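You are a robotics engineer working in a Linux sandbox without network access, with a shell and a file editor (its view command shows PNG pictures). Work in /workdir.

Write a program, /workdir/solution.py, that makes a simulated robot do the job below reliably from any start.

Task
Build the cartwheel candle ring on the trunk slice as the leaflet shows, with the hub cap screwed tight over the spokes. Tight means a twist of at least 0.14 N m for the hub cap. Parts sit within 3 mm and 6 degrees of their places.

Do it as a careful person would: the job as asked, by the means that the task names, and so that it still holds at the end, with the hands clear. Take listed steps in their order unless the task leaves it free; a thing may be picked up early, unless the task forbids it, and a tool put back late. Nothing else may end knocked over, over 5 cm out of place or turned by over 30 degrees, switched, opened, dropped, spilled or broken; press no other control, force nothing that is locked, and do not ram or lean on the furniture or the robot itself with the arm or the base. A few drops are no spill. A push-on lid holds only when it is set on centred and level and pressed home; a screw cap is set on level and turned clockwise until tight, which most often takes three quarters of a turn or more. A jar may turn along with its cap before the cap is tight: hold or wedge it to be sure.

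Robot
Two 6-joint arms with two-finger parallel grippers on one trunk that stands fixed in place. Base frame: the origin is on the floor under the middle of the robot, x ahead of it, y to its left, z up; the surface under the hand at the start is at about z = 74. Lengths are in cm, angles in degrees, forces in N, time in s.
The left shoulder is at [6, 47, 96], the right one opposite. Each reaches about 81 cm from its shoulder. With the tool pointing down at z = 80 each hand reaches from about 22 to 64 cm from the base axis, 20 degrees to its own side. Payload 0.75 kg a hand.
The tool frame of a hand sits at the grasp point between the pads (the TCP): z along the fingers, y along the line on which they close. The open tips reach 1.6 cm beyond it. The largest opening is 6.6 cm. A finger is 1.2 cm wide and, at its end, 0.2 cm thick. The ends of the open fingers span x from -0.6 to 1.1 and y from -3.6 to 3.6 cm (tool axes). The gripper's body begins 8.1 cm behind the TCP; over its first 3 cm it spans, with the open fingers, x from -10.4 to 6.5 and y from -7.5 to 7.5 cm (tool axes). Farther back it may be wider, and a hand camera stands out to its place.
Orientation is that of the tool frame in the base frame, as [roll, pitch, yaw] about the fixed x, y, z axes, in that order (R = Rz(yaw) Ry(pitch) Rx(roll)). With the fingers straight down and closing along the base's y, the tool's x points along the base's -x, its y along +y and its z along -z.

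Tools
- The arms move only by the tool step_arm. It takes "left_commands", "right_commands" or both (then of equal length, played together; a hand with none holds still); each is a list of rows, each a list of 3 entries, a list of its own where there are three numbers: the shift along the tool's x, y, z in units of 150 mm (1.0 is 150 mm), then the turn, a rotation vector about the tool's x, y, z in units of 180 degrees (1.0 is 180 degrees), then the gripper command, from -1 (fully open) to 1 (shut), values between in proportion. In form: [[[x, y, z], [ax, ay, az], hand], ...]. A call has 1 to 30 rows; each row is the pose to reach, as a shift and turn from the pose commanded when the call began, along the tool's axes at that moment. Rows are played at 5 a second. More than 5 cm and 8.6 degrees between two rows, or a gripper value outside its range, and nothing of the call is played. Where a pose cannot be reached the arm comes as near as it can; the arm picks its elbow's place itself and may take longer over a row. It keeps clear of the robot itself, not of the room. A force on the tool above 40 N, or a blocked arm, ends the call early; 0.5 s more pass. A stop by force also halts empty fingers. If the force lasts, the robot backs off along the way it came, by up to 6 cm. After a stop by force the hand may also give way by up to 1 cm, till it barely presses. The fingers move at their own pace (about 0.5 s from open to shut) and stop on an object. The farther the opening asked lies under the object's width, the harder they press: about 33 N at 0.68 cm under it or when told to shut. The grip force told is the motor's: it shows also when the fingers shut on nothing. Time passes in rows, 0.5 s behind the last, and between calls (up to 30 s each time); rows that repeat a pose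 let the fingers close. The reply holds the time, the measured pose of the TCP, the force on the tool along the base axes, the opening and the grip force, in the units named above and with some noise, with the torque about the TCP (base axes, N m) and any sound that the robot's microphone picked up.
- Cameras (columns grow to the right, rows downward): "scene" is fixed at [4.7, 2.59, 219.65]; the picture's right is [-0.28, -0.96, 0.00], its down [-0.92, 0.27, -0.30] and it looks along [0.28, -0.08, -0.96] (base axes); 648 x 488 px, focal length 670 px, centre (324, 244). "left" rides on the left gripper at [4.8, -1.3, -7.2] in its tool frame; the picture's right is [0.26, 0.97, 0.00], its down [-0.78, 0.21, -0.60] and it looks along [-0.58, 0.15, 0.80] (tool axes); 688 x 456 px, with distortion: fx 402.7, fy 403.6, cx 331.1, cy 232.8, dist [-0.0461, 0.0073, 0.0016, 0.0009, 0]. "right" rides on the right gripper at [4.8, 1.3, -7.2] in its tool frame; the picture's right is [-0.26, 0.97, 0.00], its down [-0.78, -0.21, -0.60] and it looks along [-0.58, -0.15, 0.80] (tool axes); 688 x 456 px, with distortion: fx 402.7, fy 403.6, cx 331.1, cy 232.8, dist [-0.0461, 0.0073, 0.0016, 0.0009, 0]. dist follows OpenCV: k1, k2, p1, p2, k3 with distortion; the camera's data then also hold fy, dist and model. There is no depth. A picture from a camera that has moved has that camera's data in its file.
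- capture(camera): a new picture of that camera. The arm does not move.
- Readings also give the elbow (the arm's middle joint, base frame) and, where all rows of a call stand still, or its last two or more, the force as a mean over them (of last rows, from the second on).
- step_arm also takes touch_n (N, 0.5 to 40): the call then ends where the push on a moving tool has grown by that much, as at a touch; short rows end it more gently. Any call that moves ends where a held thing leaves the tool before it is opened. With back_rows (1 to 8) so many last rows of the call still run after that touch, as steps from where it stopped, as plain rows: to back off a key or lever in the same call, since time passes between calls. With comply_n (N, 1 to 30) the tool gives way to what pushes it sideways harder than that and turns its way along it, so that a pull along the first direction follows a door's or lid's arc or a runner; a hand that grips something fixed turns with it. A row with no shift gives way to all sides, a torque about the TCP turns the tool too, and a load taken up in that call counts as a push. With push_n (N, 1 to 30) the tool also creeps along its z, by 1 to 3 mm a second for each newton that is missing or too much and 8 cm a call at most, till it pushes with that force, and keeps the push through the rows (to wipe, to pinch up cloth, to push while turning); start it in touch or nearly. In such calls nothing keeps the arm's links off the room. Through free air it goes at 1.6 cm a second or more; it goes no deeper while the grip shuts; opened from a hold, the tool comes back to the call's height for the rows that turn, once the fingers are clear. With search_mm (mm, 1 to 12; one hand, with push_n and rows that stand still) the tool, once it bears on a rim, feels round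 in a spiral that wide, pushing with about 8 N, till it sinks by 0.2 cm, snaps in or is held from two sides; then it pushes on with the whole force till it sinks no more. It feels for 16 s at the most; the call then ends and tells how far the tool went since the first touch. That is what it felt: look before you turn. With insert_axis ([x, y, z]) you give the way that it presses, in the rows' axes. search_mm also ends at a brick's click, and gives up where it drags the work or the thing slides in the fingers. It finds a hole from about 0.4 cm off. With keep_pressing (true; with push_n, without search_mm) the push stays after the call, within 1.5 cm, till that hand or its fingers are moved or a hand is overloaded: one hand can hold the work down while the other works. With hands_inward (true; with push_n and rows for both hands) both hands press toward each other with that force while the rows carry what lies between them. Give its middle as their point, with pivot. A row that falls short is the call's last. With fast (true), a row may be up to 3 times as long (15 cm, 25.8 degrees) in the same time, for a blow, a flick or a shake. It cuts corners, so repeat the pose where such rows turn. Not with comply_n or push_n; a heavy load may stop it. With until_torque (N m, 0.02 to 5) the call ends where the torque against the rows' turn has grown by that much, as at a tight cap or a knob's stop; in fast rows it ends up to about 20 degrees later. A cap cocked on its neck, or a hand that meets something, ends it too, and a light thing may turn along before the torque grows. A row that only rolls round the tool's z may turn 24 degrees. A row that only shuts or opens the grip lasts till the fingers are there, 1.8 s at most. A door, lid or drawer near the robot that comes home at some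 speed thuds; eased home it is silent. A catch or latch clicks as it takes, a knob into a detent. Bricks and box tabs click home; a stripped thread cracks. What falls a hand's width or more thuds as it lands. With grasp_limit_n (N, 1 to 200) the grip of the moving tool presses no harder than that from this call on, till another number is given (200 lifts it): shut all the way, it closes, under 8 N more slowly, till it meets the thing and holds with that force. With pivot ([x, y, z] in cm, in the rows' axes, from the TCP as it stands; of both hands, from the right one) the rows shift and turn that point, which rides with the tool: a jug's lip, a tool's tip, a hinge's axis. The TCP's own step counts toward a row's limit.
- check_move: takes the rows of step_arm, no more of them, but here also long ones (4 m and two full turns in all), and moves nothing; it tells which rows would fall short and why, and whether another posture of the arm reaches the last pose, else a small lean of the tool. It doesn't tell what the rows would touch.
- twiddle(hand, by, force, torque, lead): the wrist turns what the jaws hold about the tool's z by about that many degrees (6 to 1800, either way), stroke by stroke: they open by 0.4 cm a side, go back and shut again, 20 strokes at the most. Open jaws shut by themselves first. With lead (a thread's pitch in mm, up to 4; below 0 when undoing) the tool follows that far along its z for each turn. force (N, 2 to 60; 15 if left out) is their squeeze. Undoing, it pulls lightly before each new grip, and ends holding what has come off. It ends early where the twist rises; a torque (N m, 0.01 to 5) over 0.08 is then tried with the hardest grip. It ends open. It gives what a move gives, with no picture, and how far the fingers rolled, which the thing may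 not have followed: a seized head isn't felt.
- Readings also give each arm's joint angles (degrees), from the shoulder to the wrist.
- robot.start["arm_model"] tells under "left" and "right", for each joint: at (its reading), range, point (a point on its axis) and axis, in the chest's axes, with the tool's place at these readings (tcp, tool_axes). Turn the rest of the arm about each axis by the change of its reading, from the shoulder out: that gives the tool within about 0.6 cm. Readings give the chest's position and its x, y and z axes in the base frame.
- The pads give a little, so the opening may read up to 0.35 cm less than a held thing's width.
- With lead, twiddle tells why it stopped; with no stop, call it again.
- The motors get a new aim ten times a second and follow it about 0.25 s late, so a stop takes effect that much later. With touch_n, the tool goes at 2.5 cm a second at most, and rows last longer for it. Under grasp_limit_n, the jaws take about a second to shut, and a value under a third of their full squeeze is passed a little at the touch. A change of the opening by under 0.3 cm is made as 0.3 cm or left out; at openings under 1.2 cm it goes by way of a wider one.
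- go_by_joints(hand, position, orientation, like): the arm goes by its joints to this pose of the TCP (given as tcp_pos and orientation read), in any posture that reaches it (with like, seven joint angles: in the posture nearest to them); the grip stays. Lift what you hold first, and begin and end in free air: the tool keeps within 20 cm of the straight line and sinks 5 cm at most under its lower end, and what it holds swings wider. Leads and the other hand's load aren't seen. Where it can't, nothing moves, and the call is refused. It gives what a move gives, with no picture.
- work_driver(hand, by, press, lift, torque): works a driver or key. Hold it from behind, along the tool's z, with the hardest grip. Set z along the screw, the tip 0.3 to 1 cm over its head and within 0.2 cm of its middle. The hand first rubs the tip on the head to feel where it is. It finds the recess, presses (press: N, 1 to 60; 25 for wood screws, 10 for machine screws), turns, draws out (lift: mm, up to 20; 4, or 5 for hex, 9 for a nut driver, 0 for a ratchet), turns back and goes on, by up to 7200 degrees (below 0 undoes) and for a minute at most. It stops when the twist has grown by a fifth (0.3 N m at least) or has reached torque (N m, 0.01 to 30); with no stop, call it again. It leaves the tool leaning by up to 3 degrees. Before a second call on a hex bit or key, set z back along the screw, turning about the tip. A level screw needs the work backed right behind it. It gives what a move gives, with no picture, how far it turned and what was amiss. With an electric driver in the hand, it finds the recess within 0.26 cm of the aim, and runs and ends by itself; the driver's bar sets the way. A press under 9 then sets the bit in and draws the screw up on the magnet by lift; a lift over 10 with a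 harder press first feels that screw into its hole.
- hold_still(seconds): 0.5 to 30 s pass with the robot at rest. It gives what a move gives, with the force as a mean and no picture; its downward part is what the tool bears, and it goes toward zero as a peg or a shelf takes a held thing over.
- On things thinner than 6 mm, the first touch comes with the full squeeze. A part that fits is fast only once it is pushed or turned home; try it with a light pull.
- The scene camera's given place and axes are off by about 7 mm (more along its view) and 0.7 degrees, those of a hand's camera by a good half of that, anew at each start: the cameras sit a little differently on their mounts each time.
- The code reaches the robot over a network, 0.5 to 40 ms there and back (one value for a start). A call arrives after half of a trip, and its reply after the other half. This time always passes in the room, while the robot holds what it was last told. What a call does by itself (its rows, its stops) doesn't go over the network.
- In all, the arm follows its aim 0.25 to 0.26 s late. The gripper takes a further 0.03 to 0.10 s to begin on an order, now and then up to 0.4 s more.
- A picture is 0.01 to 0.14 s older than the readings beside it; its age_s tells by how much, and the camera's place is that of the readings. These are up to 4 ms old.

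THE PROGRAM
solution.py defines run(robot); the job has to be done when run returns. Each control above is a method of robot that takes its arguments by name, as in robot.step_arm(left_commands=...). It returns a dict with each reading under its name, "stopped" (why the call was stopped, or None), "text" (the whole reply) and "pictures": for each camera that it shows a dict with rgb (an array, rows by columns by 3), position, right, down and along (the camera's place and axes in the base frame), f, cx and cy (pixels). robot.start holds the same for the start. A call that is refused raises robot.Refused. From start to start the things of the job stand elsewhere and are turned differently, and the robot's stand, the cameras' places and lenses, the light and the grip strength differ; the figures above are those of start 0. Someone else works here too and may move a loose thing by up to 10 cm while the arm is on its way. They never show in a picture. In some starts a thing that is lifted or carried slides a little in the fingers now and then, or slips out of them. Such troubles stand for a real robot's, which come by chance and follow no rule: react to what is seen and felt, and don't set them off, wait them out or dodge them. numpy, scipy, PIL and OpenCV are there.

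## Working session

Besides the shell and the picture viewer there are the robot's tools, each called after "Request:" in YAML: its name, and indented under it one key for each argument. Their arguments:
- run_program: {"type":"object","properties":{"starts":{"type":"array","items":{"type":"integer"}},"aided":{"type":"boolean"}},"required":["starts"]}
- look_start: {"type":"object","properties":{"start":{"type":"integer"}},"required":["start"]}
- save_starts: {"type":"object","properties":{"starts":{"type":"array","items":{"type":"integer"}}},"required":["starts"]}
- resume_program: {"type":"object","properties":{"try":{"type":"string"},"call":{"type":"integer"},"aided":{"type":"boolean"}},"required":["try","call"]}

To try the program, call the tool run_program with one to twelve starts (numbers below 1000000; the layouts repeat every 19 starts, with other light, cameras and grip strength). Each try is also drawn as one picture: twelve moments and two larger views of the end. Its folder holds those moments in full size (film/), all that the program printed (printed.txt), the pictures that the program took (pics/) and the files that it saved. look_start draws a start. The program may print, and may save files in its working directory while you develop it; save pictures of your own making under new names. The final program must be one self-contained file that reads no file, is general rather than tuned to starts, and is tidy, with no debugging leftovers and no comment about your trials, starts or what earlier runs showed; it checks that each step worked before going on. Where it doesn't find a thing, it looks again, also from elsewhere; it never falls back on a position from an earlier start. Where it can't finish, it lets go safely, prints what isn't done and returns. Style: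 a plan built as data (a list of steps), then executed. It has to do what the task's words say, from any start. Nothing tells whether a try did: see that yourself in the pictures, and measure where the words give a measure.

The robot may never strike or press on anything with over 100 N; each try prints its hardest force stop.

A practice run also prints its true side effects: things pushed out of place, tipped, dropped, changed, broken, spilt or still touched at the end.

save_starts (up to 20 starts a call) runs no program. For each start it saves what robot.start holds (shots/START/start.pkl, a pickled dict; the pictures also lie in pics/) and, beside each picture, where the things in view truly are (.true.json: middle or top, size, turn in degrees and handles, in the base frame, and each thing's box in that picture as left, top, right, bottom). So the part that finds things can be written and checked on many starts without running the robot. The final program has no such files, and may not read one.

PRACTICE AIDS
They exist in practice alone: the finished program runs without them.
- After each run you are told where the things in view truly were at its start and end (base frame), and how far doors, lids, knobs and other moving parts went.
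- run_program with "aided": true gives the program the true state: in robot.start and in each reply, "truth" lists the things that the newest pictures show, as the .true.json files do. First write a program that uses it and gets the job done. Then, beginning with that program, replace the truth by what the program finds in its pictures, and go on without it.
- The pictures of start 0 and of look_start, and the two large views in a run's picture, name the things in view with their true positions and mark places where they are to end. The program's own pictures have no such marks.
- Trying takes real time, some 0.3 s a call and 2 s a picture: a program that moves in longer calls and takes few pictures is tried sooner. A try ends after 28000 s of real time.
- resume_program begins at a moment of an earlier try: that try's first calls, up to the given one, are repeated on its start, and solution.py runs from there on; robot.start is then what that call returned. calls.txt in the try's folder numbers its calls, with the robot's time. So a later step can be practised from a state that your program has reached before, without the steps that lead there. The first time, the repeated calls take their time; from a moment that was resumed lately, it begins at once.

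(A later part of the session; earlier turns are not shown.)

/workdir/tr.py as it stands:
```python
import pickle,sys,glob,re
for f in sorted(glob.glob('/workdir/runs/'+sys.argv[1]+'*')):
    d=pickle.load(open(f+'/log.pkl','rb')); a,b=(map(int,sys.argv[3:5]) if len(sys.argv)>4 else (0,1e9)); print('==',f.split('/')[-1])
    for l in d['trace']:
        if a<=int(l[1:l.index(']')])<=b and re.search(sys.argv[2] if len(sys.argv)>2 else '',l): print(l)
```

Request:
run_program:
  starts: [2014,2016,2017,2018,2019,2020,2022,2023,2025,2027,2031,2032]

```text
start 2014: the program ran to its end; ended at 899 s after 546 calls; force stops 0; side effects: none; picture: runs/041_start2014/film.png
truly, at the start (base frame, cm): trunk slice middle [44.0, -5.4, 77.5], turned 1.0 degrees; rim piece middle [28.2, 26.9, 76.0], turned -4.0 degrees; red candle middle [50.1, -55.9, 77.6], turned -132.0 degrees; rim piece middle [39.5, 25.2, 76.0], turned 0.0 degrees; red candle middle [39.6, -50.1, 77.6], turned -131.0 degrees; rim piece middle [54.8, 24.3, 76.0], turned 11.0 degrees; red candle middle [55.0, -26.7, 77.6], turned -114.0 degrees; wheel spoke middle [25.6, -27.0, 74.6], turned -175.0 degrees; wheel spoke middle [42.2, -30.7, 74.6], turned 91.0 degrees; wheel spoke middle [35.1, -36.8, 74.6], turned -110.0 degrees; wheel spoke middle [48.6, -34.7, 74.6], turned -112.0 degrees; wheel spoke middle [27.2, -39.5, 74.6], turned 55.0 degrees; wheel spoke middle [63.7, -47.2, 74.6], turned -1.0 degrees; hub cap middle [67.6, -37.3, 75.3], turned 157.0 degrees; leaflet middle [73.2, -0.8, 87.3], turned -88.0 degrees
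truly, at the end (base frame, cm): trunk slice middle [37.4, -1.2, 77.5], turned 3.0 degrees; rim piece middle [29.6, -6.2, 79.4], turned -147.0 degrees; red candle middle [36.9, 10.7, 83.2], turned -101.0 degrees; rim piece middle [37.0, 8.1, 79.4], turned 93.0 degrees; red candle middle [48.0, -6.6, 83.2], turned -84.0 degrees; rim piece middle [45.7, -5.5, 79.4], turned -27.0 degrees; red candle middle [27.5, -7.5, 83.2], turned -66.0 degrees; wheel spoke middle [44.2, -0.8, 79.0], turned 3.0 degrees; wheel spoke middle [34.3, -7.2, 79.0], turned 62.0 degrees; wheel spoke middle [30.7, -1.5, 79.0], turned -178.0 degrees; wheel spoke middle [40.6, 4.9, 79.0], turned -117.0 degrees; wheel spoke middle [41.1, -6.9, 79.0], turned -57.0 degrees; wheel spoke middle [33.8, 4.4, 79.0], turned 123.0 degrees; hub cap middle [37.4, -1.2, 80.9], turned -161.0 degrees
   [456] STOP stopped in row 15 (right hand): the torque grew by the amount asked; the commanded pose is now the measured one
   [465] STOP stopped in row 11 (right hand): the torque grew by the amount asked; the commanded pose is now the measured one
the candle ring is built
calls 546 pics 161 simt 899 real 892 cpu 35

start 2016: the program ran to its end; ended at 802 s after 527 calls; force stops 0; side effects: none; picture: runs/041_start2016/film.png
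truly, at the start (base frame, cm): trunk slice middle [38.0, 6.3, 77.5], turned 178.0 degrees; rim piece middle [27.4, 41.2, 76.0], turned -176.0 degrees; red candle middle [26.6, -20.2, 77.6], turned 134.0 degrees; rim piece middle [38.5, 39.5, 76.0], turned -3.0 degrees; red candle middle [51.0, -33.3, 77.6], turned -99.0 degrees; rim piece middle [53.8, 36.2, 76.0], turned -19.0 degrees; red candle middle [34.1, -28.7, 77.6], turned 142.0 degrees; wheel spoke middle [39.5, -13.8, 74.6], turned 9.0 degrees; wheel spoke middle [40.6, -36.2, 74.6], turned -168.0 degrees; wheel spoke middle [52.3, -14.7, 74.6], turned 151.0 degrees; wheel spoke middle [62.8, -37.7, 74.6], turned -122.0 degrees; wheel spoke middle [41.1, -23.7, 74.6], turned -16.0 degrees; wheel spoke middle [54.3, -28.4, 74.6], turned 168.0 degrees; hub cap middle [27.5, -46.0, 75.3], turned 6.0 degrees; leaflet middle [74.6, 10.3, 87.3], turned -87.0 degrees
truly, at the end (base frame, cm): trunk slice middle [35.5, 0.0, 77.5], turned 180.0 degrees; rim piece middle [27.4, 4.7, 79.4], turned 150.0 degrees; red candle middle [35.5, -11.8, 83.2], turned 134.0 degrees; rim piece middle [43.6, 4.7, 79.4], turned 30.0 degrees; red candle middle [45.8, 6.0, 83.2], turned -38.0 degrees; rim piece middle [35.5, -9.2, 79.4], turned -90.0 degrees; red candle middle [25.3, 6.0, 83.2], turned -172.0 degrees; wheel spoke middle [32.1, -5.7, 79.0], turned 60.0 degrees; wheel spoke middle [38.9, -5.8, 79.0], turned -60.0 degrees; wheel spoke middle [28.7, 0.1, 79.0], turned 180.0 degrees; wheel spoke middle [32.1, 6.0, 79.0], turned -60.0 degrees; wheel spoke middle [38.9, 5.9, 79.0], turned 60.0 degrees; wheel spoke middle [42.3, 0.1, 79.0], turned 0.0 degrees; hub cap middle [35.5, 0.0, 81.0], turned 74.0 degrees
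   [431] STOP stopped in row 15 (right hand): the torque grew by the amount asked; the commanded pose is now the measured one
   [440] STOP stopped in row 7 (right hand): the torque grew by the amount asked; the commanded pose is now the measured one
the candle ring is built
calls 527 pics 160 simt 802 real 818 cpu 33

start 2017: the program ran to its end; ended at 1042 s after 638 calls; force stops 0; side effects: none; picture: runs/041_start2017/film.png
truly, at the start (base frame, cm): trunk slice middle [49.3, -9.6, 77.5], turned -92.0 degrees; rim piece middle [33.6, 20.8, 76.0], turned 0.0 degrees; red candle middle [27.8, -15.4, 77.6], turned -78.0 degrees; rim piece middle [46.9, 26.3, 76.0], turned 0.0 degrees; red candle middle [45.9, -56.6, 77.6], turned -62.0 degrees; rim piece middle [62.7, 28.4, 76.0], turned 7.0 degrees; red candle middle [40.4, -35.8, 77.6], turned -159.0 degrees; wheel spoke middle [45.5, -29.9, 74.6], turned -161.0 degrees; wheel spoke middle [36.5, -57.9, 74.6], turned 76.0 degrees; wheel spoke middle [47.2, -40.2, 74.6], turned 117.0 degrees; wheel spoke middle [32.5, -35.6, 74.6], turned -108.0 degrees; wheel spoke middle [59.7, -29.2, 74.6], turned -10.0 degrees; wheel spoke middle [55.3, -54.2, 74.6], turned -82.0 degrees; hub cap middle [71.4, -37.5, 75.3], turned -140.0 degrees
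truly, at the end (base frame, cm): trunk slice middle [43.8, -4.5, 77.5], turned -80.0 degrees; rim piece middle [37.8, 2.6, 79.4], turned 130.0 degrees; red candle middle [39.8, -15.6, 83.2], turned -100.0 degrees; rim piece middle [40.6, -13.3, 79.4], turned -110.0 degrees; red candle middle [55.5, -2.5, 83.2], turned -157.0 degrees; rim piece middle [53.0, -2.9, 79.4], turned 10.0 degrees; red candle middle [36.2, 4.6, 83.2], turned -118.0 degrees; wheel spoke middle [38.7, -8.9, 79.0], turned -140.0 degrees; wheel spoke middle [50.2, -6.8, 79.0], turned 160.0 degrees; wheel spoke middle [37.5, -2.2, 79.0], turned 160.0 degrees; wheel spoke middle [49.0, -0.2, 79.0], turned 40.0 degrees; wheel spoke middle [45.0, -11.2, 79.0], turned 100.0 degrees; wheel spoke middle [42.6, 2.2, 79.0], turned 100.0 degrees; hub cap middle [43.8, -4.5, 81.0], turned 42.0 degrees
   [539] STOP stopped in row 15 (right hand): the torque grew by the amount asked; the commanded pose is now the measured one
   [548] STOP stopped in row 10 (right hand): the torque grew by the amount asked; the commanded pose is now the measured one
the candle ring is built
calls 638 pics 187 simt 1042 real 1034 cpu 48

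start 2018: the program ran to its end; ended at 973 s after 614 calls; force stops 0; side effects: none; picture: runs/041_start2018/film.png
truly, at the start (base frame, cm): trunk slice middle [52.4, 5.6, 77.5], turned -93.0 degrees; rim piece middle [34.1, 35.4, 76.0], turned 3.0 degrees; red candle middle [48.4, -34.1, 77.6], turned -173.0 degrees; rim piece middle [44.6, 39.3, 76.0], turned -2.0 degrees; red candle middle [51.0, -24.5, 77.6], turned -125.0 degrees; rim piece middle [65.9, 40.5, 76.0], turned -25.0 degrees; red candle middle [67.0, -40.3, 77.6], turned 67.0 degrees; wheel spoke middle [30.5, -7.1, 74.6], turned 103.0 degrees; wheel spoke middle [37.8, -18.7, 74.6], turned -79.0 degrees; wheel spoke middle [36.6, -33.8, 74.6], turned -33.0 degrees; wheel spoke middle [28.8, -26.9, 74.6], turned 102.0 degrees; wheel spoke middle [44.3, -17.7, 74.6], turned -126.0 degrees; wheel spoke middle [58.0, -18.5, 74.6], turned -99.0 degrees; hub cap middle [56.4, -37.4, 75.3], turned -85.0 degrees
truly, at the end (base frame, cm): trunk slice middle [40.4, -2.7, 77.5], turned -88.0 degrees; rim piece middle [35.4, 5.2, 79.4], turned 122.0 degrees; red candle middle [34.1, 7.4, 83.2], turned -96.0 degrees; rim piece middle [49.7, -2.3, 79.4], turned 2.0 degrees; red candle middle [34.9, -13.2, 83.2], turned -97.0 degrees; rim piece middle [36.1, -10.9, 79.4], turned -118.0 degrees; red candle middle [52.2, -2.1, 83.2], turned 99.0 degrees; wheel spoke middle [34.7, -6.2, 79.0], turned 32.0 degrees; wheel spoke middle [40.7, -9.4, 79.0], turned 93.0 degrees; wheel spoke middle [46.3, -5.8, 79.0], turned -27.0 degrees; wheel spoke middle [34.4, 0.5, 79.0], turned -28.0 degrees; wheel spoke middle [40.1, 4.1, 79.0], turned -88.0 degrees; wheel spoke middle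 [46.0, 0.9, 79.0], turned -148.0 degrees; hub cap middle [40.4, -2.7, 81.0], turned -32.0 degrees
   [418] STOP stopped in row 8 (right hand): the held thing left the tool; the commanded pose is now the measured one
fit spoke 6 of 6: the right arm was stopped: stopped in row 8 (right hand): the held thing left the tool; the commanded pose is now the measured one
   [528] STOP stopped in row 16 (right hand): the torque grew by the amount asked; the commanded pose is now the measured one
   [537] STOP stopped in row 14 (right hand): the torque grew by the amount asked; the commanded pose is now the measured one
the candle ring is built
calls 614 pics 184 simt 973 real 965 cpu 41

start 2019: the program ran to its end; ended at 1090 s after 676 calls; force stops 0; side effects: none; picture: runs/041_start2019/film.png
truly, at the start (base frame, cm): trunk slice middle [51.1, 1.6, 77.5], turned -87.0 degrees; rim piece middle [33.6, 34.2, 76.0], turned 2.0 degrees; red candle middle [51.6, -44.9, 77.6], turned 102.0 degrees; rim piece middle [44.5, 31.6, 76.0], turned -3.0 degrees; red candle middle [37.6, -38.0, 77.6], turned -101.0 degrees; rim piece middle [61.4, 31.8, 76.0], turned -14.0 degrees; red candle middle [45.8, -40.3, 77.6], turned -165.0 degrees; wheel spoke middle [37.7, -26.1, 74.6], turned -99.0 degrees; wheel spoke middle [50.3, -23.8, 74.6], turned 137.0 degrees; wheel spoke middle [31.0, -26.9, 74.6], turned 97.0 degrees; wheel spoke middle [54.5, -33.5, 74.6], turned -167.0 degrees; wheel spoke middle [42.9, -50.6, 74.6], turned 26.0 degrees; wheel spoke middle [67.7, -24.7, 74.6], turned -151.0 degrees; hub cap middle [71.5, -41.6, 75.3], turned 2.0 degrees
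truly, at the end (base frame, cm): trunk slice middle [41.9, -3.2, 77.5], turned -91.0 degrees; rim piece middle [51.2, -3.3, 79.4], turned -1.0 degrees; red candle middle [36.2, 7.2, 83.2], turned 161.0 degrees; rim piece middle [37.4, 4.9, 79.4], turned 119.0 degrees; red candle middle [35.9, -13.3, 83.2], turned -72.0 degrees; rim piece middle [37.1, -11.2, 79.4], turned -121.0 degrees; red candle middle [53.8, -3.3, 83.2], turned 75.0 degrees; wheel spoke middle [36.0, -6.5, 79.0], turned -151.0 degrees; wheel spoke middle [47.7, -6.6, 79.0], turned 149.0 degrees; wheel spoke middle [36.1, 0.3, 79.0], turned 149.0 degrees; wheel spoke middle [41.8, -9.9, 79.0], turned -91.0 degrees; wheel spoke middle [42.0, 3.6, 79.0], turned -91.0 degrees; wheel spoke middle [47.8, 0.2, 79.0], turned -151.0 degrees; hub cap middle [41.9, -3.2, 81.0], turned 104.0 degrees
   [124] STOP stopped in row 9 (left hand): the held thing left the tool; the commanded pose is now the measured one
   [191] STOP stopped in row 11 (right hand): the held thing left the tool; the commanded pose is now the measured one
   [358] STOP stopped in row 6 (right hand): the held thing left the tool; the commanded pose is now the measured one
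fit spoke 4 of 6: the right arm was stopped: stopped in row 6 (right hand): the held thing left the tool; the commanded pose is now the measured one
   [449] STOP stopped in row 6 (right hand): the held thing left the tool; the commanded pose is now the measured one
fit spoke 6 of 6: the right arm was stopped: stopped in row 6 (right hand): the held thing left the tool; the commanded pose is now the measured one
fit spoke 6 of 6: the spoke has been moved
   [585] STOP stopped in row 15 (right hand): the torque grew by the amount asked; the commanded pose is now the measured one
   [594] STOP stopped in row 4 (right hand): the torque grew by the amount asked; the commanded pose is now the measured one
the candle ring is built
calls 676 pics 201 simt 1090 real 1029 cpu 46

start 2020: the program ran to its end; ended at 1841 s after 876 calls; force stops 0; side effects: none; picture: runs/041_start2020/film.png
truly, at the start (base frame, cm): trunk slice middle [38.6, 5.6, 77.5], turned 179.0 degrees; rim piece middle [29.3, 37.9, 76.0], turned 1.0 degrees; red candle middle [29.4, -13.8, 77.6], turned -164.0 degrees; rim piece middle [40.9, 40.9, 76.0], turned 4.0 degrees; red candle middle [56.5, -28.8, 77.6], turned -34.0 degrees; rim piece middle [56.6, 45.2, 76.0], turned 13.0 degrees; red candle middle [66.3, -32.3, 77.6], turned -46.0 degrees; wheel spoke middle [34.3, -19.9, 74.6], turned -83.0 degrees; wheel spoke middle [26.5, -23.3, 74.6], turned 133.0 degrees; wheel spoke middle [39.1, -43.3, 74.6], turned 7.0 degrees; wheel spoke middle [31.1, -33.9, 74.6], turned -127.0 degrees; wheel spoke middle [63.8, -46.8, 74.6], turned -156.0 degrees; wheel spoke middle [42.5, -20.0, 74.6], turned 65.0 degrees; hub cap middle [50.9, -18.2, 75.3], turned 0.0 degrees
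truly, at the end (base frame, cm): trunk slice middle [38.0, -19.7, 77.5], turned 179.0 degrees; rim piece middle [46.2, -15.2, 79.4], turned 29.0 degrees; red candle middle [56.4, -48.7, 77.6], turned 135.0 degrees; rim piece middle [30.1, -14.8, 79.4], turned 148.0 degrees; red candle middle [56.5, -28.8, 77.6], turned -34.0 degrees; rim piece middle [37.8, -28.9, 79.4], turned -91.0 degrees; red candle middle [66.3, -32.3, 77.6], turned -46.0 degrees; wheel spoke middle [34.5, -25.4, 79.0], turned -121.0 degrees; wheel spoke middle [31.3, -19.5, 79.0], turned 178.0 degrees; wheel spoke middle [41.5, -13.8, 79.0], turned 59.0 degrees; wheel spoke middle [34.8, -13.7, 79.0], turned -62.0 degrees; wheel spoke middle [44.8, -19.8, 79.0], turned 179.0 degrees; wheel spoke middle [41.3, -25.5, 79.0], turned 119.0 degrees; hub cap middle [38.0, -19.7, 81.4], turned 8.0 degrees
fit rim piece 3 of 3: the rim piece lies elsewhere now
fit spoke 1 of 6: the spoke lies elsewhere now
fit spoke 3 of 6: the spoke has been moved
fit spoke 3 of 6: the spoke has been moved
fit hub cap 1 of 1: the trunk slice is not to be seen
fit hub cap 1 of 1: the trunk slice is not to be seen
fit hub cap 1 of 1: the trunk slice is not to be seen
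fit hub cap 1 of 1: the trunk slice is not to be seen
fit hub cap 1 of 1: the trunk slice is not to be seen
fit hub cap 1 of 1: the trunk slice is not to be seen
fit hub cap 1 of 1: the trunk slice is not to be seen
fit hub cap 1 of 1: the trunk slice is not to be seen
fit hub cap 1 of 1: the trunk slice is not to be seen
fit hub cap 1 of 1: the trunk slice is not to be seen
not done: fit hub cap 1 of 1, tighten the hub cap, fit candle 1 of 3, fit candle 2 of 3, fit candle 3 of 3, check the candles
calls 876 pics 300 simt 1841 real 2095 cpu 735

start 2022: the program ran to its end; ended at 996 s after 620 calls; force stops 0; side effects: none; picture: runs/041_start2022/film.png
truly, at the start (base frame, cm): trunk slice middle [44.1, 3.9, 77.5], turned 5.0 degrees; rim piece middle [28.3, 39.5, 76.0], turned 176.0 degrees; red candle middle [23.4, -33.5, 77.6], turned 128.0 degrees; rim piece middle [40.1, 38.9, 76.0], turned 3.0 degrees; red candle middle [53.6, -41.6, 77.6], turned -41.0 degrees; rim piece middle [52.3, 43.7, 76.0], turned 172.0 degrees; red candle middle [37.6, -35.7, 77.6], turned -152.0 degrees; wheel spoke middle [23.4, -21.8, 74.6], turned 79.0 degrees; wheel spoke middle [28.4, -28.9, 74.6], turned -105.0 degrees; wheel spoke middle [43.7, -23.6, 74.6], turned -101.0 degrees; wheel spoke middle [29.8, -41.4, 74.6], turned -116.0 degrees; wheel spoke middle [51.4, -28.7, 74.6], turned -125.0 degrees; wheel spoke middle [69.0, -37.1, 74.6], turned 149.0 degrees; hub cap middle [64.4, -24.0, 75.3], turned 13.0 degrees
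truly, at the end (base frame, cm): trunk slice middle [38.1, -1.1, 77.5], turned -3.0 degrees; rim piece middle [45.9, -6.1, 79.4], turned -33.0 degrees; red candle middle [27.6, -6.5, 83.2], turned 136.0 degrees; rim piece middle [29.8, -5.3, 79.4], turned -153.0 degrees; red candle middle [38.6, 10.8, 83.2], turned -133.0 degrees; rim piece middle [38.5, 8.2, 79.4], turned 87.0 degrees; red candle middle [48.1, -7.4, 83.2], turned -126.0 degrees; wheel spoke middle [44.9, -1.4, 79.0], turned -2.0 degrees; wheel spoke middle [41.2, -7.1, 79.0], turned -62.0 degrees; wheel spoke middle [34.4, -6.8, 79.0], turned -123.0 degrees; wheel spoke middle [35.0, 5.0, 79.0], turned -63.0 degrees; wheel spoke middle [31.4, -0.8, 79.0], turned 177.0 degrees; wheel spoke middle [41.8, 4.6, 79.0], turned -122.0 degrees; hub cap middle [38.1, -1.1, 81.0], turned 15.0 degrees
   [146] STOP stopped in row 9 (right hand): the held thing left the tool; the commanded pose is now the measured one
   [436] STOP stopped in row 5 (right hand): the held thing left the tool; the commanded pose is now the measured one
fit hub cap 1 of 1: the right arm was stopped: stopped in row 5 (right hand): the held thing left the tool; the commanded pose is now the measured one
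   [528] STOP stopped in row 15 (right hand): the torque grew by the amount asked; the commanded pose is now the measured one
   [537] STOP stopped in row 6 (right hand): the torque grew by the amount asked; the commanded pose is now the measured one
the candle ring is built
calls 620 pics 189 simt 996 real 981 cpu 56

start 2023: the program ran to its end; ended at 1026 s after 643 calls; force stops 0; side effects: none; picture: runs/041_start2023/film.png
truly, at the start (base frame, cm): trunk slice middle [53.0, -10.0, 77.5], turned -90.0 degrees; rim piece middle [38.1, 24.8, 76.0], turned 1.0 degrees; red candle middle [39.9, -48.8, 77.6], turned 43.0 degrees; rim piece middle [52.5, 23.3, 76.0], turned -6.0 degrees; red candle middle [62.7, -41.3, 77.6], turned 175.0 degrees; rim piece middle [64.6, 23.1, 76.0], turned 4.0 degrees; red candle middle [71.1, -30.3, 77.6], turned 31.0 degrees; wheel spoke middle [45.2, -62.7, 74.6], turned -166.0 degrees; wheel spoke middle [68.0, -36.8, 74.6], turned -175.0 degrees; wheel spoke middle [34.2, -7.5, 74.6], turned 86.0 degrees; wheel spoke middle [61.1, -31.3, 74.6], turned 18.0 degrees; wheel spoke middle [55.2, -55.5, 74.6], turned 3.0 degrees; wheel spoke middle [46.8, -32.0, 74.6], turned 62.0 degrees; hub cap middle [37.8, -40.1, 75.3], turned 82.0 degrees
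truly, at the end (base frame, cm): trunk slice middle [41.2, -3.6, 77.5], turned -99.0 degrees; rim piece middle [37.9, 5.1, 79.4], turned 111.0 degrees; red candle middle [52.9, -5.4, 83.2], turned 139.0 degrees; rim piece middle [35.4, -10.8, 79.4], turned -129.0 degrees; red candle middle [33.8, -12.8, 83.2], turned -134.0 degrees; rim piece middle [50.4, -5.1, 79.4], turned -9.0 degrees; red candle middle [37.0, 7.5, 83.2], turned 82.0 degrees; wheel spoke middle [36.0, 0.7, 79.0], turned -39.0 degrees; wheel spoke middle [46.5, -7.9, 79.0], turned -39.0 degrees; wheel spoke middle [47.6, -1.2, 79.0], turned 21.0 degrees; wheel spoke middle [40.2, -10.2, 79.0], turned 81.0 degrees; wheel spoke middle [42.3, 3.1, 79.0], turned 81.0 degrees; wheel spoke middle [34.9, -6.0, 79.0], turned 21.0 degrees; hub cap middle [41.2, -3.6, 81.0], turned 108.0 degrees
fit spoke 6 of 6: the spoke is not to be made out in the fingers
   [544] STOP stopped in row 17 (right hand): the torque grew by the amount asked; the commanded pose is now the measured one
   [553] STOP stopped in row 4 (right hand): the torque grew by the amount asked; the commanded pose is now the measured one
the candle ring is built
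calls 643 pics 189 simt 1026 real 968 cpu 46

start 2025: the program ran to its end; ended at 973 s after 594 calls; force stops 0; side effects: none; picture: runs/041_start2025/film.png
truly, at the start (base frame, cm): trunk slice middle [48.0, -10.0, 77.5], turned -90.0 degrees; rim piece middle [34.4, 24.3, 76.0], turned -1.0 degrees; red candle middle [50.5, -56.0, 77.6], turned -122.0 degrees; rim piece middle [45.2, 19.6, 76.0], turned 3.0 degrees; red candle middle [43.5, -41.4, 77.6], turned 85.0 degrees; rim piece middle [61.4, 25.9, 76.0], turned -174.0 degrees; red candle middle [47.0, -50.1, 77.6], turned 108.0 degrees; wheel spoke middle [32.1, -37.6, 74.6], turned 98.0 degrees; wheel spoke middle [29.6, -8.7, 74.6], turned -86.0 degrees; wheel spoke middle [36.5, -48.4, 74.6], turned -4.0 degrees; wheel spoke middle [68.7, -39.4, 74.6], turned -143.0 degrees; wheel spoke middle [63.4, -58.4, 74.6], turned 126.0 degrees; wheel spoke middle [54.4, -40.4, 74.6], turned -42.0 degrees; hub cap middle [40.4, -55.9, 75.3], turned -10.0 degrees
truly, at the end (base frame, cm): trunk slice middle [42.2, -2.6, 77.5], turned -87.0 degrees; rim piece middle [38.1, -10.8, 79.4], turned -117.0 degrees; red candle middle [35.8, 7.4, 83.2], turned -44.0 degrees; rim piece middle [51.5, -2.0, 79.4], turned 3.0 degrees; red candle middle [37.0, -13.1, 83.2], turned 123.0 degrees; rim piece middle [37.2, 5.2, 79.4], turned 123.0 degrees; red candle middle [54.0, -1.9, 83.2], turned -39.0 degrees; wheel spoke middle [36.2, 0.6, 79.0], turned 153.0 degrees; wheel spoke middle [41.9, 4.3, 79.0], turned 93.0 degrees; wheel spoke middle [42.6, -9.3, 79.0], turned 93.0 degrees; wheel spoke middle [47.9, 1.2, 79.0], turned -147.0 degrees; wheel spoke middle [48.3, -5.6, 79.0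], turned 153.0 degrees; wheel spoke middle [36.6, -6.2, 79.0], turned 33.0 degrees; hub cap middle [42.2, -2.6, 81.0], turned 43.0 degrees
fit spoke 1 of 6: the spoke has been moved
   [498] STOP stopped in row 16 (right hand): the torque grew by the amount asked; the commanded pose is now the measured one
   [507] STOP stopped in row 6 (right hand): the torque grew by the amount asked; the commanded pose is now the measured one
the candle ring is built
calls 594 pics 170 simt 973 real 931 cpu 44

start 2027: the program ran to its end; ended at 1045 s after 636 calls; force stops 0; side effects: none; picture: runs/041_start2027/film.png
truly, at the start (base frame, cm): trunk slice middle [49.4, 3.6, 77.5], turned -77.0 degrees; rim piece middle [31.8, 40.3, 76.0], turned -1.0 degrees; red candle middle [43.5, -21.6, 77.6], turned 159.0 degrees; rim piece middle [45.4, 36.6, 76.0], turned -1.0 degrees; red candle middle [52.0, -18.3, 77.6], turned 24.0 degrees; rim piece middle [60.1, 41.9, 76.0], turned -172.0 degrees; red candle middle [29.9, -38.3, 77.6], turned -124.0 degrees; wheel spoke middle [31.3, -30.0, 74.6], turned -84.0 degrees; wheel spoke middle [53.9, -25.5, 74.6], turned 30.0 degrees; wheel spoke middle [43.1, -32.2, 74.6], turned 61.0 degrees; wheel spoke middle [27.8, -15.7, 74.6], turned 90.0 degrees; wheel spoke middle [56.3, -37.8, 74.6], turned 169.0 degrees; wheel spoke middle [67.1, -22.7, 74.6], turned -171.0 degrees; hub cap middle [42.0, -44.9, 75.3], turned -22.0 degrees
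truly, at the end (base frame, cm): trunk slice middle [40.2, -2.8, 77.5], turned -83.0 degrees; rim piece middle [49.4, -1.7, 79.4], turned 7.0 degrees; red candle middle [33.2, 6.7, 83.2], turned -168.0 degrees; rim piece middle [36.5, -11.4, 79.4], turned -113.0 degrees; red candle middle [35.5, -13.7, 83.2], turned 44.0 degrees; rim piece middle [34.6, 4.7, 79.4], turned 127.0 degrees; red candle middle [52.0, -1.4, 83.2], turned 122.0 degrees; wheel spoke middle [34.0, -0.1, 79.0], turned 156.0 degrees; wheel spoke middle [45.6, 1.2, 79.0], turned 37.0 degrees; wheel spoke middle [41.0, -9.5, 79.0], turned 97.0 degrees; wheel spoke middle [34.8, -6.9, 79.0], turned 36.0 degrees; wheel spoke middle [46.5, -5.5, 79.0], turned 157.0 degrees; wheel spoke middle [39.4, 3.8, 79.0], turned -84.0 degrees; hub cap middle [40.2, -2.8, 80.9], turned 16.0 degrees
   [72] STOP stopped in row 6 (left hand): the held thing left the tool; the commanded pose is now the measured one
fit rim piece 1 of 3: the left arm was stopped: stopped in row 6 (left hand): the held thing left the tool; the commanded pose is now the measured one
   [541] STOP stopped in row 15 (right hand): the torque grew by the amount asked; the commanded pose is now the measured one
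   [550] STOP stopped in row 20 (right hand): the torque grew by the amount asked; the commanded pose is now the measured one
the candle ring is built
calls 636 pics 189 simt 1045 real 1039 cpu 41

start 2031: the program ran to its end; ended at 1014 s after 637 calls; force stops 0; side effects: none; picture: runs/041_start2031/film.png
truly, at the start (base frame, cm): trunk slice middle [60.1, -6.6, 77.5], turned -85.0 degrees; rim piece middle [42.5, 25.8, 76.0], turned -4.0 degrees; red candle middle [43.3, -42.6, 77.6], turned 123.0 degrees; rim piece middle [56.3, 27.4, 76.0], turned 14.0 degrees; red candle middle [37.9, -47.0, 77.6], turned 130.0 degrees; rim piece middle [71.9, 29.6, 76.0], turned -171.0 degrees; red candle middle [38.9, -13.2, 77.6], turned 62.0 degrees; wheel spoke middle [61.9, -40.0, 74.6], turned 5.0 degrees; wheel spoke middle [41.3, -32.3, 74.6], turned 169.0 degrees; wheel spoke middle [42.4, -28.1, 74.6], turned -6.0 degrees; wheel spoke middle [69.3, -30.5, 74.6], turned -58.0 degrees; wheel spoke middle [59.1, -32.3, 74.6], turned -159.0 degrees; wheel spoke middle [50.2, -49.3, 74.6], turned -72.0 degrees; hub cap middle [74.9, -49.7, 75.3], turned 99.0 degrees
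truly, at the end (base frame, cm): trunk slice middle [45.7, -6.1, 77.5], turned -81.0 degrees; rim piece middle [54.9, -4.6, 79.4], turned 9.0 degrees; red candle middle [41.5, -17.1, 83.2], turned 162.0 degrees; rim piece middle [42.4, -14.7, 79.4], turned -111.0 degrees; red candle middle [38.3, 3.1, 83.2], turned 108.0 degrees; rim piece middle [39.9, 1.1, 79.4], turned 129.0 degrees; red candle middle [57.5, -4.2, 83.2], turned -147.0 degrees; wheel spoke middle [44.7, 0.6, 79.0], turned 99.0 degrees; wheel spoke middle [39.5, -3.6, 79.0], turned 159.0 degrees; wheel spoke middle [40.5, -10.3, 79.0], turned 39.0 degrees; wheel spoke middle [51.0, -1.8, 79.0], turned 39.0 degrees; wheel spoke middle [46.8, -12.7, 79.0], turned -81.0 degrees; wheel spoke middle [52.0, -8.5, 79.0], turned -21.0 degrees; hub cap middle [45.7, -6.1, 81.0], turned -53.0 degrees
   [539] STOP stopped in row 17 (right hand): the torque grew by the amount asked; the commanded pose is now the measured one
   [548] STOP stopped in row 4 (right hand): the torque grew by the amount asked; the commanded pose is now the measured one
the candle ring is built
calls 637 pics 180 simt 1014 real 938 cpu 45

start 2032: the program ran to its end; ended at 965 s after 603 calls; force stops 0; side effects: none; picture: runs/041_start2032/film.png
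truly, at the start (base frame, cm): trunk slice middle [46.1, 5.3, 77.5], turned -86.0 degrees; rim piece middle [27.0, 38.5, 76.0], turned 8.0 degrees; rim piece middle [39.3, 37.0, 76.0], turned 5.0 degrees; red candle middle [53.6, -26.1, 77.6], turned 109.0 degrees; rim piece middle [60.3, 44.0, 76.0], turned -24.0 degrees; red candle middle [42.7, -34.0, 77.6], turned -16.0 degrees; wheel spoke middle [56.7, -15.9, 74.6], turned -169.0 degrees; wheel spoke middle [31.4, -37.7, 74.6], turned -144.0 degrees; wheel spoke middle [35.8, -17.1, 74.6], turned 132.0 degrees; wheel spoke middle [46.8, -17.8, 74.6], turned -108.0 degrees; wheel spoke middle [24.7, -25.3, 74.6], turned -53.0 degrees; wheel spoke middle [62.4, -26.1, 74.6], turned -157.0 degrees; hub cap middle [33.0, -28.1, 75.3], turned -169.0 degrees
truly, at the end (base frame, cm): trunk slice middle [40.6, -1.3, 77.5], turned -89.0 degrees; rim piece middle [49.9, -1.0, 79.4], turned 1.0 degrees; red candle middle [35.0, -11.6, 83.2], turned -160.0 degrees; rim piece middle [35.7, 6.7, 79.4], turned 121.0 degrees; red candle middle [34.4, 8.9, 83.2], turned 156.0 degrees; rim piece middle [36.1, -9.4, 79.4], turned -119.0 degrees; red candle middle [52.5, -0.9, 83.2], turned 166.0 degrees; wheel spoke middle [46.5, -4.5, 79.0], turned 152.0 degrees; wheel spoke middle [40.4, 5.5, 79.0], turned 91.0 degrees; wheel spoke middle [40.7, -8.0, 79.0], turned -89.0 degrees; wheel spoke middle [34.8, -4.7, 79.0], turned -149.0 degrees; wheel spoke middle [46.4, 2.3, 79.0], turned -149.0 degrees; wheel spoke middle [34.7, 2.0, 79.0], turned 151.0 degrees; hub cap middle [40.6, -1.3, 81.0], turned -148.0 degrees
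fit spoke 4 of 6: the spoke lies elsewhere now
fit spoke 4 of 6: the spoke has been moved
   [513] STOP stopped in row 15 (right hand): the torque grew by the amount asked; the commanded pose is now the measured one
   [522] STOP stopped in row 3 (right hand): the torque grew by the amount asked; the commanded pose is now the measured one
the candle ring is built
calls 603 pics 184 simt 965 real 907 cpu 43
```

```bash
cd /workdir && python3 tr.py 041_start2020 'checkpoint|FAIL|wheel at|drag|pull|PULL|recover|seated|lock|HUNT|pick|insert' | cut -c1-150 | head -90
```

```text
== 041_start2020
[62] checkpoint rim piece 0 t 82
[62] pick rim piece left [32. 38.] tilt 0 cost 2.1 open 4.8 
[72]  insert at 52
[76] wheel at [ 39.07   6.55  77.37 -59.56]
[76]  insert at 55
[80] wheel at [ 39.12   6.54  77.39 -59.64]
[97]  seated True (-0.01 -0.03 -0.06|-0.2 0.1 -0.1) score 0.63/119
[97] checkpoint rim piece 1 t 132
[97] pick rim piece left [43. 41.] tilt 0 cost 3.0 open 4.8 
[108]  insert at 41
[122]  seated True (-0.05 0.04 0.00|0.2 -0.9 0.1) score 0.46/92
[122] checkpoint rim piece 2 t 166
[122] pick rim piece left [59. 46.] tilt -16 cost 3.4 open 4.8 
[124] FAIL the rim piece lies elsewhere now
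[124] recover
[127] wheel at [ 39.16   6.55  77.41 -59.71]
[127] checkpoint rim piece 2 t 175
[127] pick rim piece left [59. 47.] tilt -16 cost 3.5 open 4.8 
[138]  insert at 62
[142] wheel at [ 39.16   6.54  77.41 -59.72]
[154]  seated True (0.00 0.01 0.00|-0.3 -0.2 0.1) score 0.45/94
[154] checkpoint spoke 3 t 213
[154] pull right [39.15  6.56] -> [37.15 -0.44] blockers 3
[154] pick spoke right [ 34. -18.] tilt 0 cost 2.0 open 3.0 
[157] FAIL the spoke lies elsewhere now
[157] recover
[160] wheel at [ 39.16   6.57  77.36 -59.7 ]
[160] HUNT spoke [ 33.91 -17.7   73.91]
[166] HUNT fallen None
[166] HUNT missing True
[166] HUNT spoke [39.16  6.57 77.36]
[172] HUNT fallen None
[172] HUNT missing True
[172] checkpoint spoke 3 t 249
[172] pull right [39.1   6.59] -> [37.1   5.59] blockers 0
[180] pull: hauled [-1.57 -1.45 -0.01] of [-2.02 -1.02] along pads 0.2 tilt 24 w 0.72 g 33
[185] wheel at [ 37.61   5.25  77.27 -60.67]
[185] checkpoint spoke 3 t 268
[185] pull right [37.61  5.25] -> [35.61  2.25] blockers 2
[185] pick spoke right [ 35. -19.] tilt 0 cost 2.0 open 3.0 
[194]  insert at 54
[230]  seated True (-0.03 -0.17 0.35|0.8 -1.5 -0.5) score 0.51/39
[230] checkpoint spoke 4 t 334
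[230] pull right [37.5   5.24] -> [36.5   2.24] blockers 1
[230] pick candle right [ 30. -13.] tilt 0 cost 3.0 open 4.6 
[249] checkpoint spoke 4 t 364
[249] pull right [37.5   5.24] -> [36.5   2.24] blockers 0
[256] pull: hauled [-1.35 -3.1   0.05] of [-1.   -3.03] along pads 0.3 tilt 16 w 0.72 g 33
[261] wheel at [ 36.26   2.24  77.27 -58.79]
[261] checkpoint spoke 4 t 387
[261] pull right [36.26  2.24] -> [36.26  0.24] blockers 1
[261] pick spoke right [ 43. -19.] tilt -8 cost 2.1 open 3.0 
[271]  insert at 55
[290]  seated True (-0.04 -0.18 0.42|0.8 -1.8 -0.3) score 0.55/42
[290] checkpoint spoke 5 t 428
[290] pull right [36.18  2.19] -> [36.18  0.19] blockers 0
[298] pull: hauled [-0.36 -2.07  0.04] of [-0.   -2.01] along pads 0.0 tilt 0 w 0.72 g 33
[303] wheel at [ 35.97   0.27  77.25 -58.68]
[303] checkpoint spoke 5 t 451
[303] pick spoke right [ 27. -22.] tilt -8 cost 2.4 open 3.0 
[307] FAIL the spoke has been moved
[307] recover
[311] wheel at [ 35.97   0.27  77.25 -58.68]
[311] HUNT spoke [ 27.31 -22.29  73.76]
[317] HUNT fallen [ 36.03 -24.52  73.98] lean 14
[317] HUNT missing True
[317] HUNT spoke [35.97  0.27 77.25]
[323] HUNT fallen None
[323] HUNT missing True
[323] checkpoint spoke 5 t 487
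[323] pick spoke right [ 36. -25.] tilt -16 cost 3.4 open 3.0 
[327] FAIL the spoke has been moved
[327] recover
[331] wheel at [ 35.95   0.27  77.28 -58.76]
[331] HUNT spoke [ 36.03 -24.52  73.98]
[337] HUNT fallen [19.14 -9.49 73.66] lean 6
[337] HUNT missing False
[337] checkpoint spoke 5 t 512
[337] pick spoke right [ 36. -25.] tilt 8 cost 2.4 open 3.0 
[346]  insert at 53
[365]  seated True (0.07 -0.08 0.17|0.5 -0.8 -0.2) score 0.36/27
[365] checkpoint spoke 6 t 572
[365] pick spoke right [ 32. -33.] tilt 0 cost 3.2 open 3.0 
[375]  insert at 59
[392]  seated True (-0.07 -0.16 0.43|0.9 -1.3 -0.3) score 0.60/41
[392] checkpoint spoke 7 t 628
[392] pick spoke right [ 40. -43.] tilt -8 cost 3.7 open 3.0 
[402]  insert at 63
[421]  seated True (0.12 -0.09 0.11|0.2 -0.5 -0.6) score 0.49/30
```

View /workdir/runs/041_start2020/film.png

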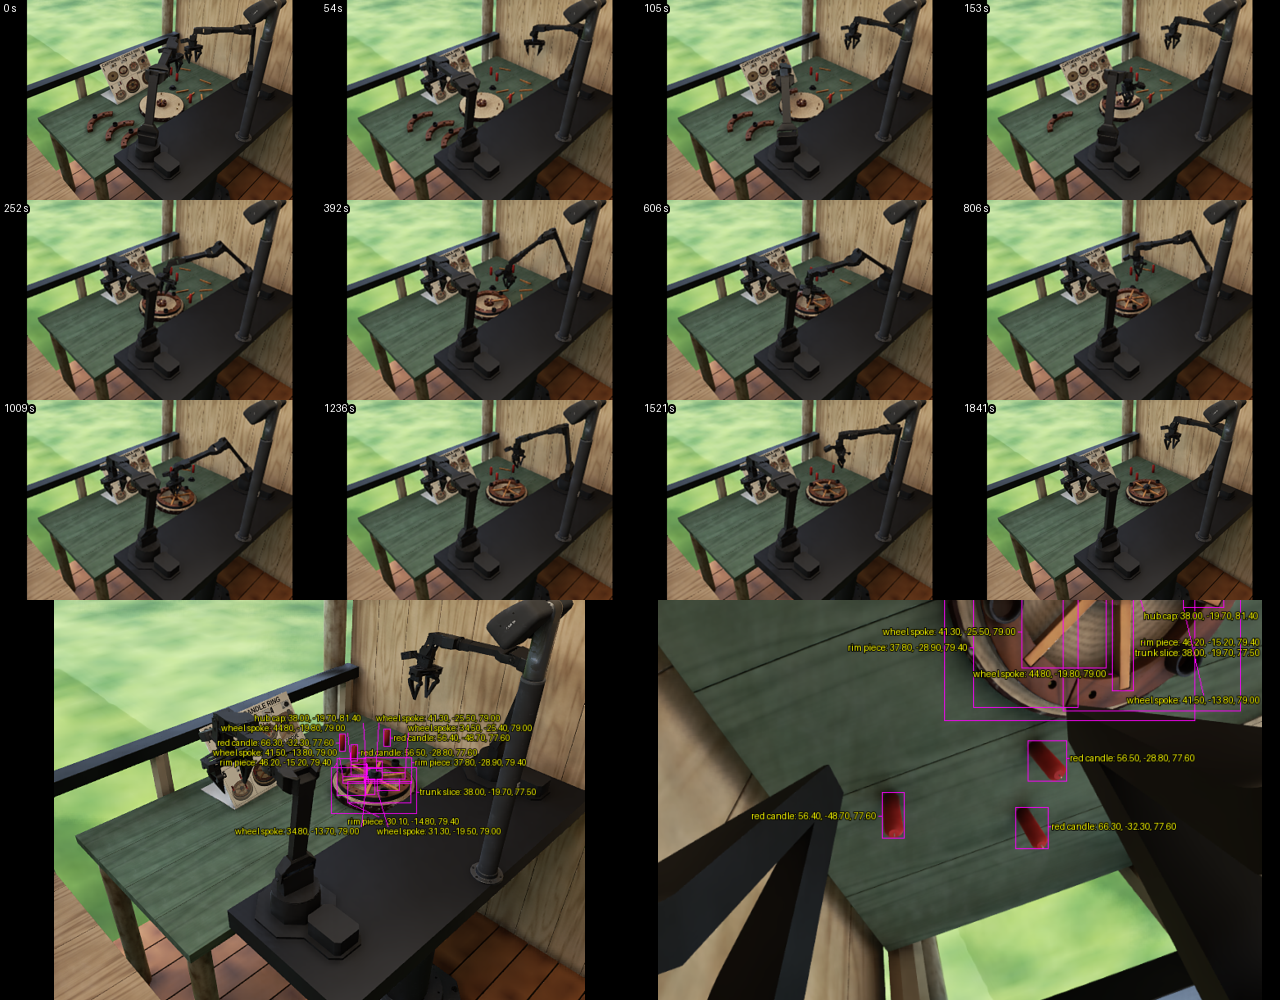

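```bash
cd /workdir && python3 tr.py 041_start2020 '.' 421 640 | grep -v "gap \|load " | cut -c1-150 | head -90
```

```text
== 041_start2020
[421]   wheel True (0.07 -0.17 0.01|0.0 -0.1 0.3) score 0.35/168
[421]  seated True (0.12 -0.09 0.11|0.2 -0.5 -0.6) score 0.49/30
[421] checkpoint spoke 8 t 691
[425]     settled (0.06 0.06 0.04|-0.4 0.0 0.0)
[427] pull: hauled [3.59 3.2  0.04] of [3.49 2.02] along pads 0.2 tilt 8 w 0.72 g 33
[432]   wheel True (-0.13 0.33 0.48|0.5 0.1 -2.4) score 0.28/244
[432] wheel at [ 39.62   3.67  77.3  -60.75]
[432] checkpoint spoke 8 t 737
[432] pull right [39.62  3.67] -> [38.62 -0.33] blockers 0
[434]   wheel True (0.29 -0.36 -0.43|-0.3 0.3 0.3) score 0.32/159
[438]     settled (-0.07 -0.02 0.11|0.0 0.1 -0.1)
[440] pull: hauled [-1.17 -3.68  0.  ] of [-0.84 -3.55] along pads 0.2 tilt 16 w 0.72 g 33
[445]   wheel True (-0.01 0.10 -0.04|-0.0 -0.0 1.6) score 0.27/239
[445] wheel at [ 38.37  -0.41  77.3  -58.89]
[445] checkpoint spoke 8 t 774
[445] pull right [38.37 -0.41] -> [38.37 -2.41] blockers 1
[445] pick hub cap right [ 52. -17.] tilt 0 cost 2.4 open 5.2 
[449]     thing (0.03 -0.03 0.04|0.0 0.0 0.0) dz 0.16 score 0.31
[452]     settled (0.05 0.04 0.03|-0.3 0.2 0.0)
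[455] set down
[464] checkpoint spoke 8 t 828
[464] pull right [38.37 -0.41] -> [38.37 -2.41] blockers 0
[466]   wheel True (0.02 -0.05 0.05|0.0 0.0 0.2) score 0.28/130
[469]     settled (-0.03 -0.06 0.05|-0.0 0.2 0.0)
[471] pull: hauled [-0.24 -1.8   0.07] of [ 0.02 -1.97] along pads 0.0 tilt 0 w 0.72 g 33
[476]   wheel True (0.01 0.11 -0.05|-0.0 -0.0 -0.1) score 0.27/232
[476] wheel at [ 38.21  -2.21  77.3  -58.79]
[476] checkpoint spoke 8 t 877
[476] pull right [38.21 -2.21] -> [38.21 -4.21] blockers 0
[478]   wheel True (0.05 -0.09 0.05|0.0 0.0 0.1) score 0.27/124
[482]     settled (-0.05 -0.11 0.01|0.2 0.1 0.1)
[484] pull: hauled [-0.06 -1.81  0.06] of [ 0.04 -1.94] along pads 0.0 tilt 0 w 0.72 g 33
[489]   wheel True (0.02 0.07 -0.03|-0.0 -0.0 0.0) score 0.27/230
[489] wheel at [ 38.19  -4.07  77.3  -58.63]
[489] checkpoint spoke 8 t 926
[489] pull right [38.19 -4.07] -> [38.19 -6.07] blockers 0
[491]   wheel True (0.04 -0.10 0.03|0.0 0.0 0.2) score 0.28/126
[495]     settled (-0.06 0.04 -0.04|-0.1 -0.1 0.2)
[497] pull: hauled [-0.08 -1.76  0.02] of [ 0.05 -1.94] along pads 0.0 tilt 0 w 0.72 g 33
[502]   wheel True (0.01 0.14 -0.02|-0.0 -0.0 -0.1) score 0.26/223
[502] wheel at [ 38.19  -5.85  77.29 -58.56]
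[502] checkpoint spoke 8 t 974
[502] pull right [38.19 -5.85] -> [38.19 -7.85] blockers 0
[504]   wheel True (0.02 -0.10 -0.00|0.0 0.0 0.1) score 0.29/129
[507]     settled (0.02 -0.03 0.05|-0.0 0.1 0.4)
[509] pull: hauled [ 0.11 -2.13  0.04] of [ 0.05 -1.95] along pads 0.0 tilt 0 w 0.72 g 33
[514]   wheel True (0.00 0.13 -0.01|0.0 -0.0 0.1) score 0.26/225
[514] wheel at [ 38.36  -7.98  77.29 -58.36]
[514] checkpoint spoke 8 t 1022
[514] pull right [38.36 -7.98] -> [38.36 -9.98] blockers 0
[516]   wheel True (0.03 -0.09 0.04|0.0 -0.0 0.2) score 0.27/124
[520]     settled (-0.06 0.03 -0.00|-0.3 0.1 -0.0)
[522] pull: hauled [ 0.05 -1.95  0.05] of [ 0.05 -1.95] along pads 0.0 tilt 0 w 0.72 g 34
[527]   wheel True (-0.00 0.12 -0.03|-0.0 -0.0 -0.8) score 0.26/221
[527] wheel at [ 38.48  -9.92  77.29 -58.99]
[527] checkpoint spoke 8 t 1070
[527] pull right [38.48 -9.92] -> [ 38.48 -12.92] blockers 0
[529]   wheel True (0.02 -0.10 0.03|0.0 -0.0 0.2) score 0.28/127
[532]     settled (-0.06 -0.02 0.02|0.0 -0.1 0.2)
[534] pull: hauled [ 0.29 -2.95  0.06] of [ 0.05 -2.96] along pads 0.0 tilt 0 w 0.72 g 32
[539]   wheel True (0.02 0.09 -0.04|-0.0 0.0 -0.5) score 0.25/214
[539] wheel at [ 38.82 -12.91  77.28 -59.32]
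[539] checkpoint spoke 8 t 1118
[539] pull right [ 38.82 -12.91] -> [ 38.82 -15.91] blockers 0
[541]   wheel True (-0.01 -0.07 0.06|0.0 0.0 0.1) score 0.28/127
[543]     settled (-0.04 0.03 0.06|-0.1 -0.1 -0.1)
[545] pull: hauled [ 0.66 -3.5   0.07] of [ 0.04 -2.98] along pads 0.0 tilt 0 w 0.72 g 34
[550]   wheel True (0.03 0.14 -0.03|-0.0 -0.0 -1.1) score 0.25/220
[550] wheel at [ 39.57 -16.4   77.29 -60.26]
[550] checkpoint spoke 8 t 1159
[550] pull right [ 39.57 -16.4 ] -> [ 38.57 -18.4 ] blockers 0
[552]   wheel True (0.01 -0.15 0.03|0.0 -0.1 0.3) score 0.25/124
[555]     settled (0.01 0.06 0.02|-0.0 0.0 -0.2)
[557] pull: hauled [-0.74 -2.39  0.05] of [-0.91 -1.97] along pads 0.1 tilt 0 w 0.72 g 33
[562]   wheel True (-0.02 0.07 -0.04|-0.1 -0.0 -0.8) score 0.26/223
[562] wheel at [ 38.81 -18.8   77.29 -60.8 ]
[562] checkpoint spoke 8 t 1204
[562] pull right [ 38.81 -18.8 ] -> [ 36.81 -19.8 ] blockers 1
[562] pull right [ 38.81 -18.8 ] -> [ 37.81 -20.8 ] blockers 1
[562] pick hub cap right [ 50. -37.] tilt 0 cost 2.2 open 5.2 
[566]     thing (0.03 0.06 0.13|0.0 0.0 0.0) dz 0.20 score 0.23
[570]     settled (0.05 0.12 0.05|0.0 0.1 -0.1)
[573] set down
[582] checkpoint spoke 8 t 1259
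[582] pick spoke right [ 66. -46.] tilt 0 cost 2.6 open 3.0 
[586]     thing (-0.37 0.03 0.67|0.0 0.0 0.1) dz 0.60 score 0.66
[587]     settled (0.01 -0.02 0.06|-0.1 0.1 -0.2)
[590]  insert at 49
[592]   wheel True (-0.01 -0.05 0.06|0.0 -0.1 0.5) score 0.26/50
```

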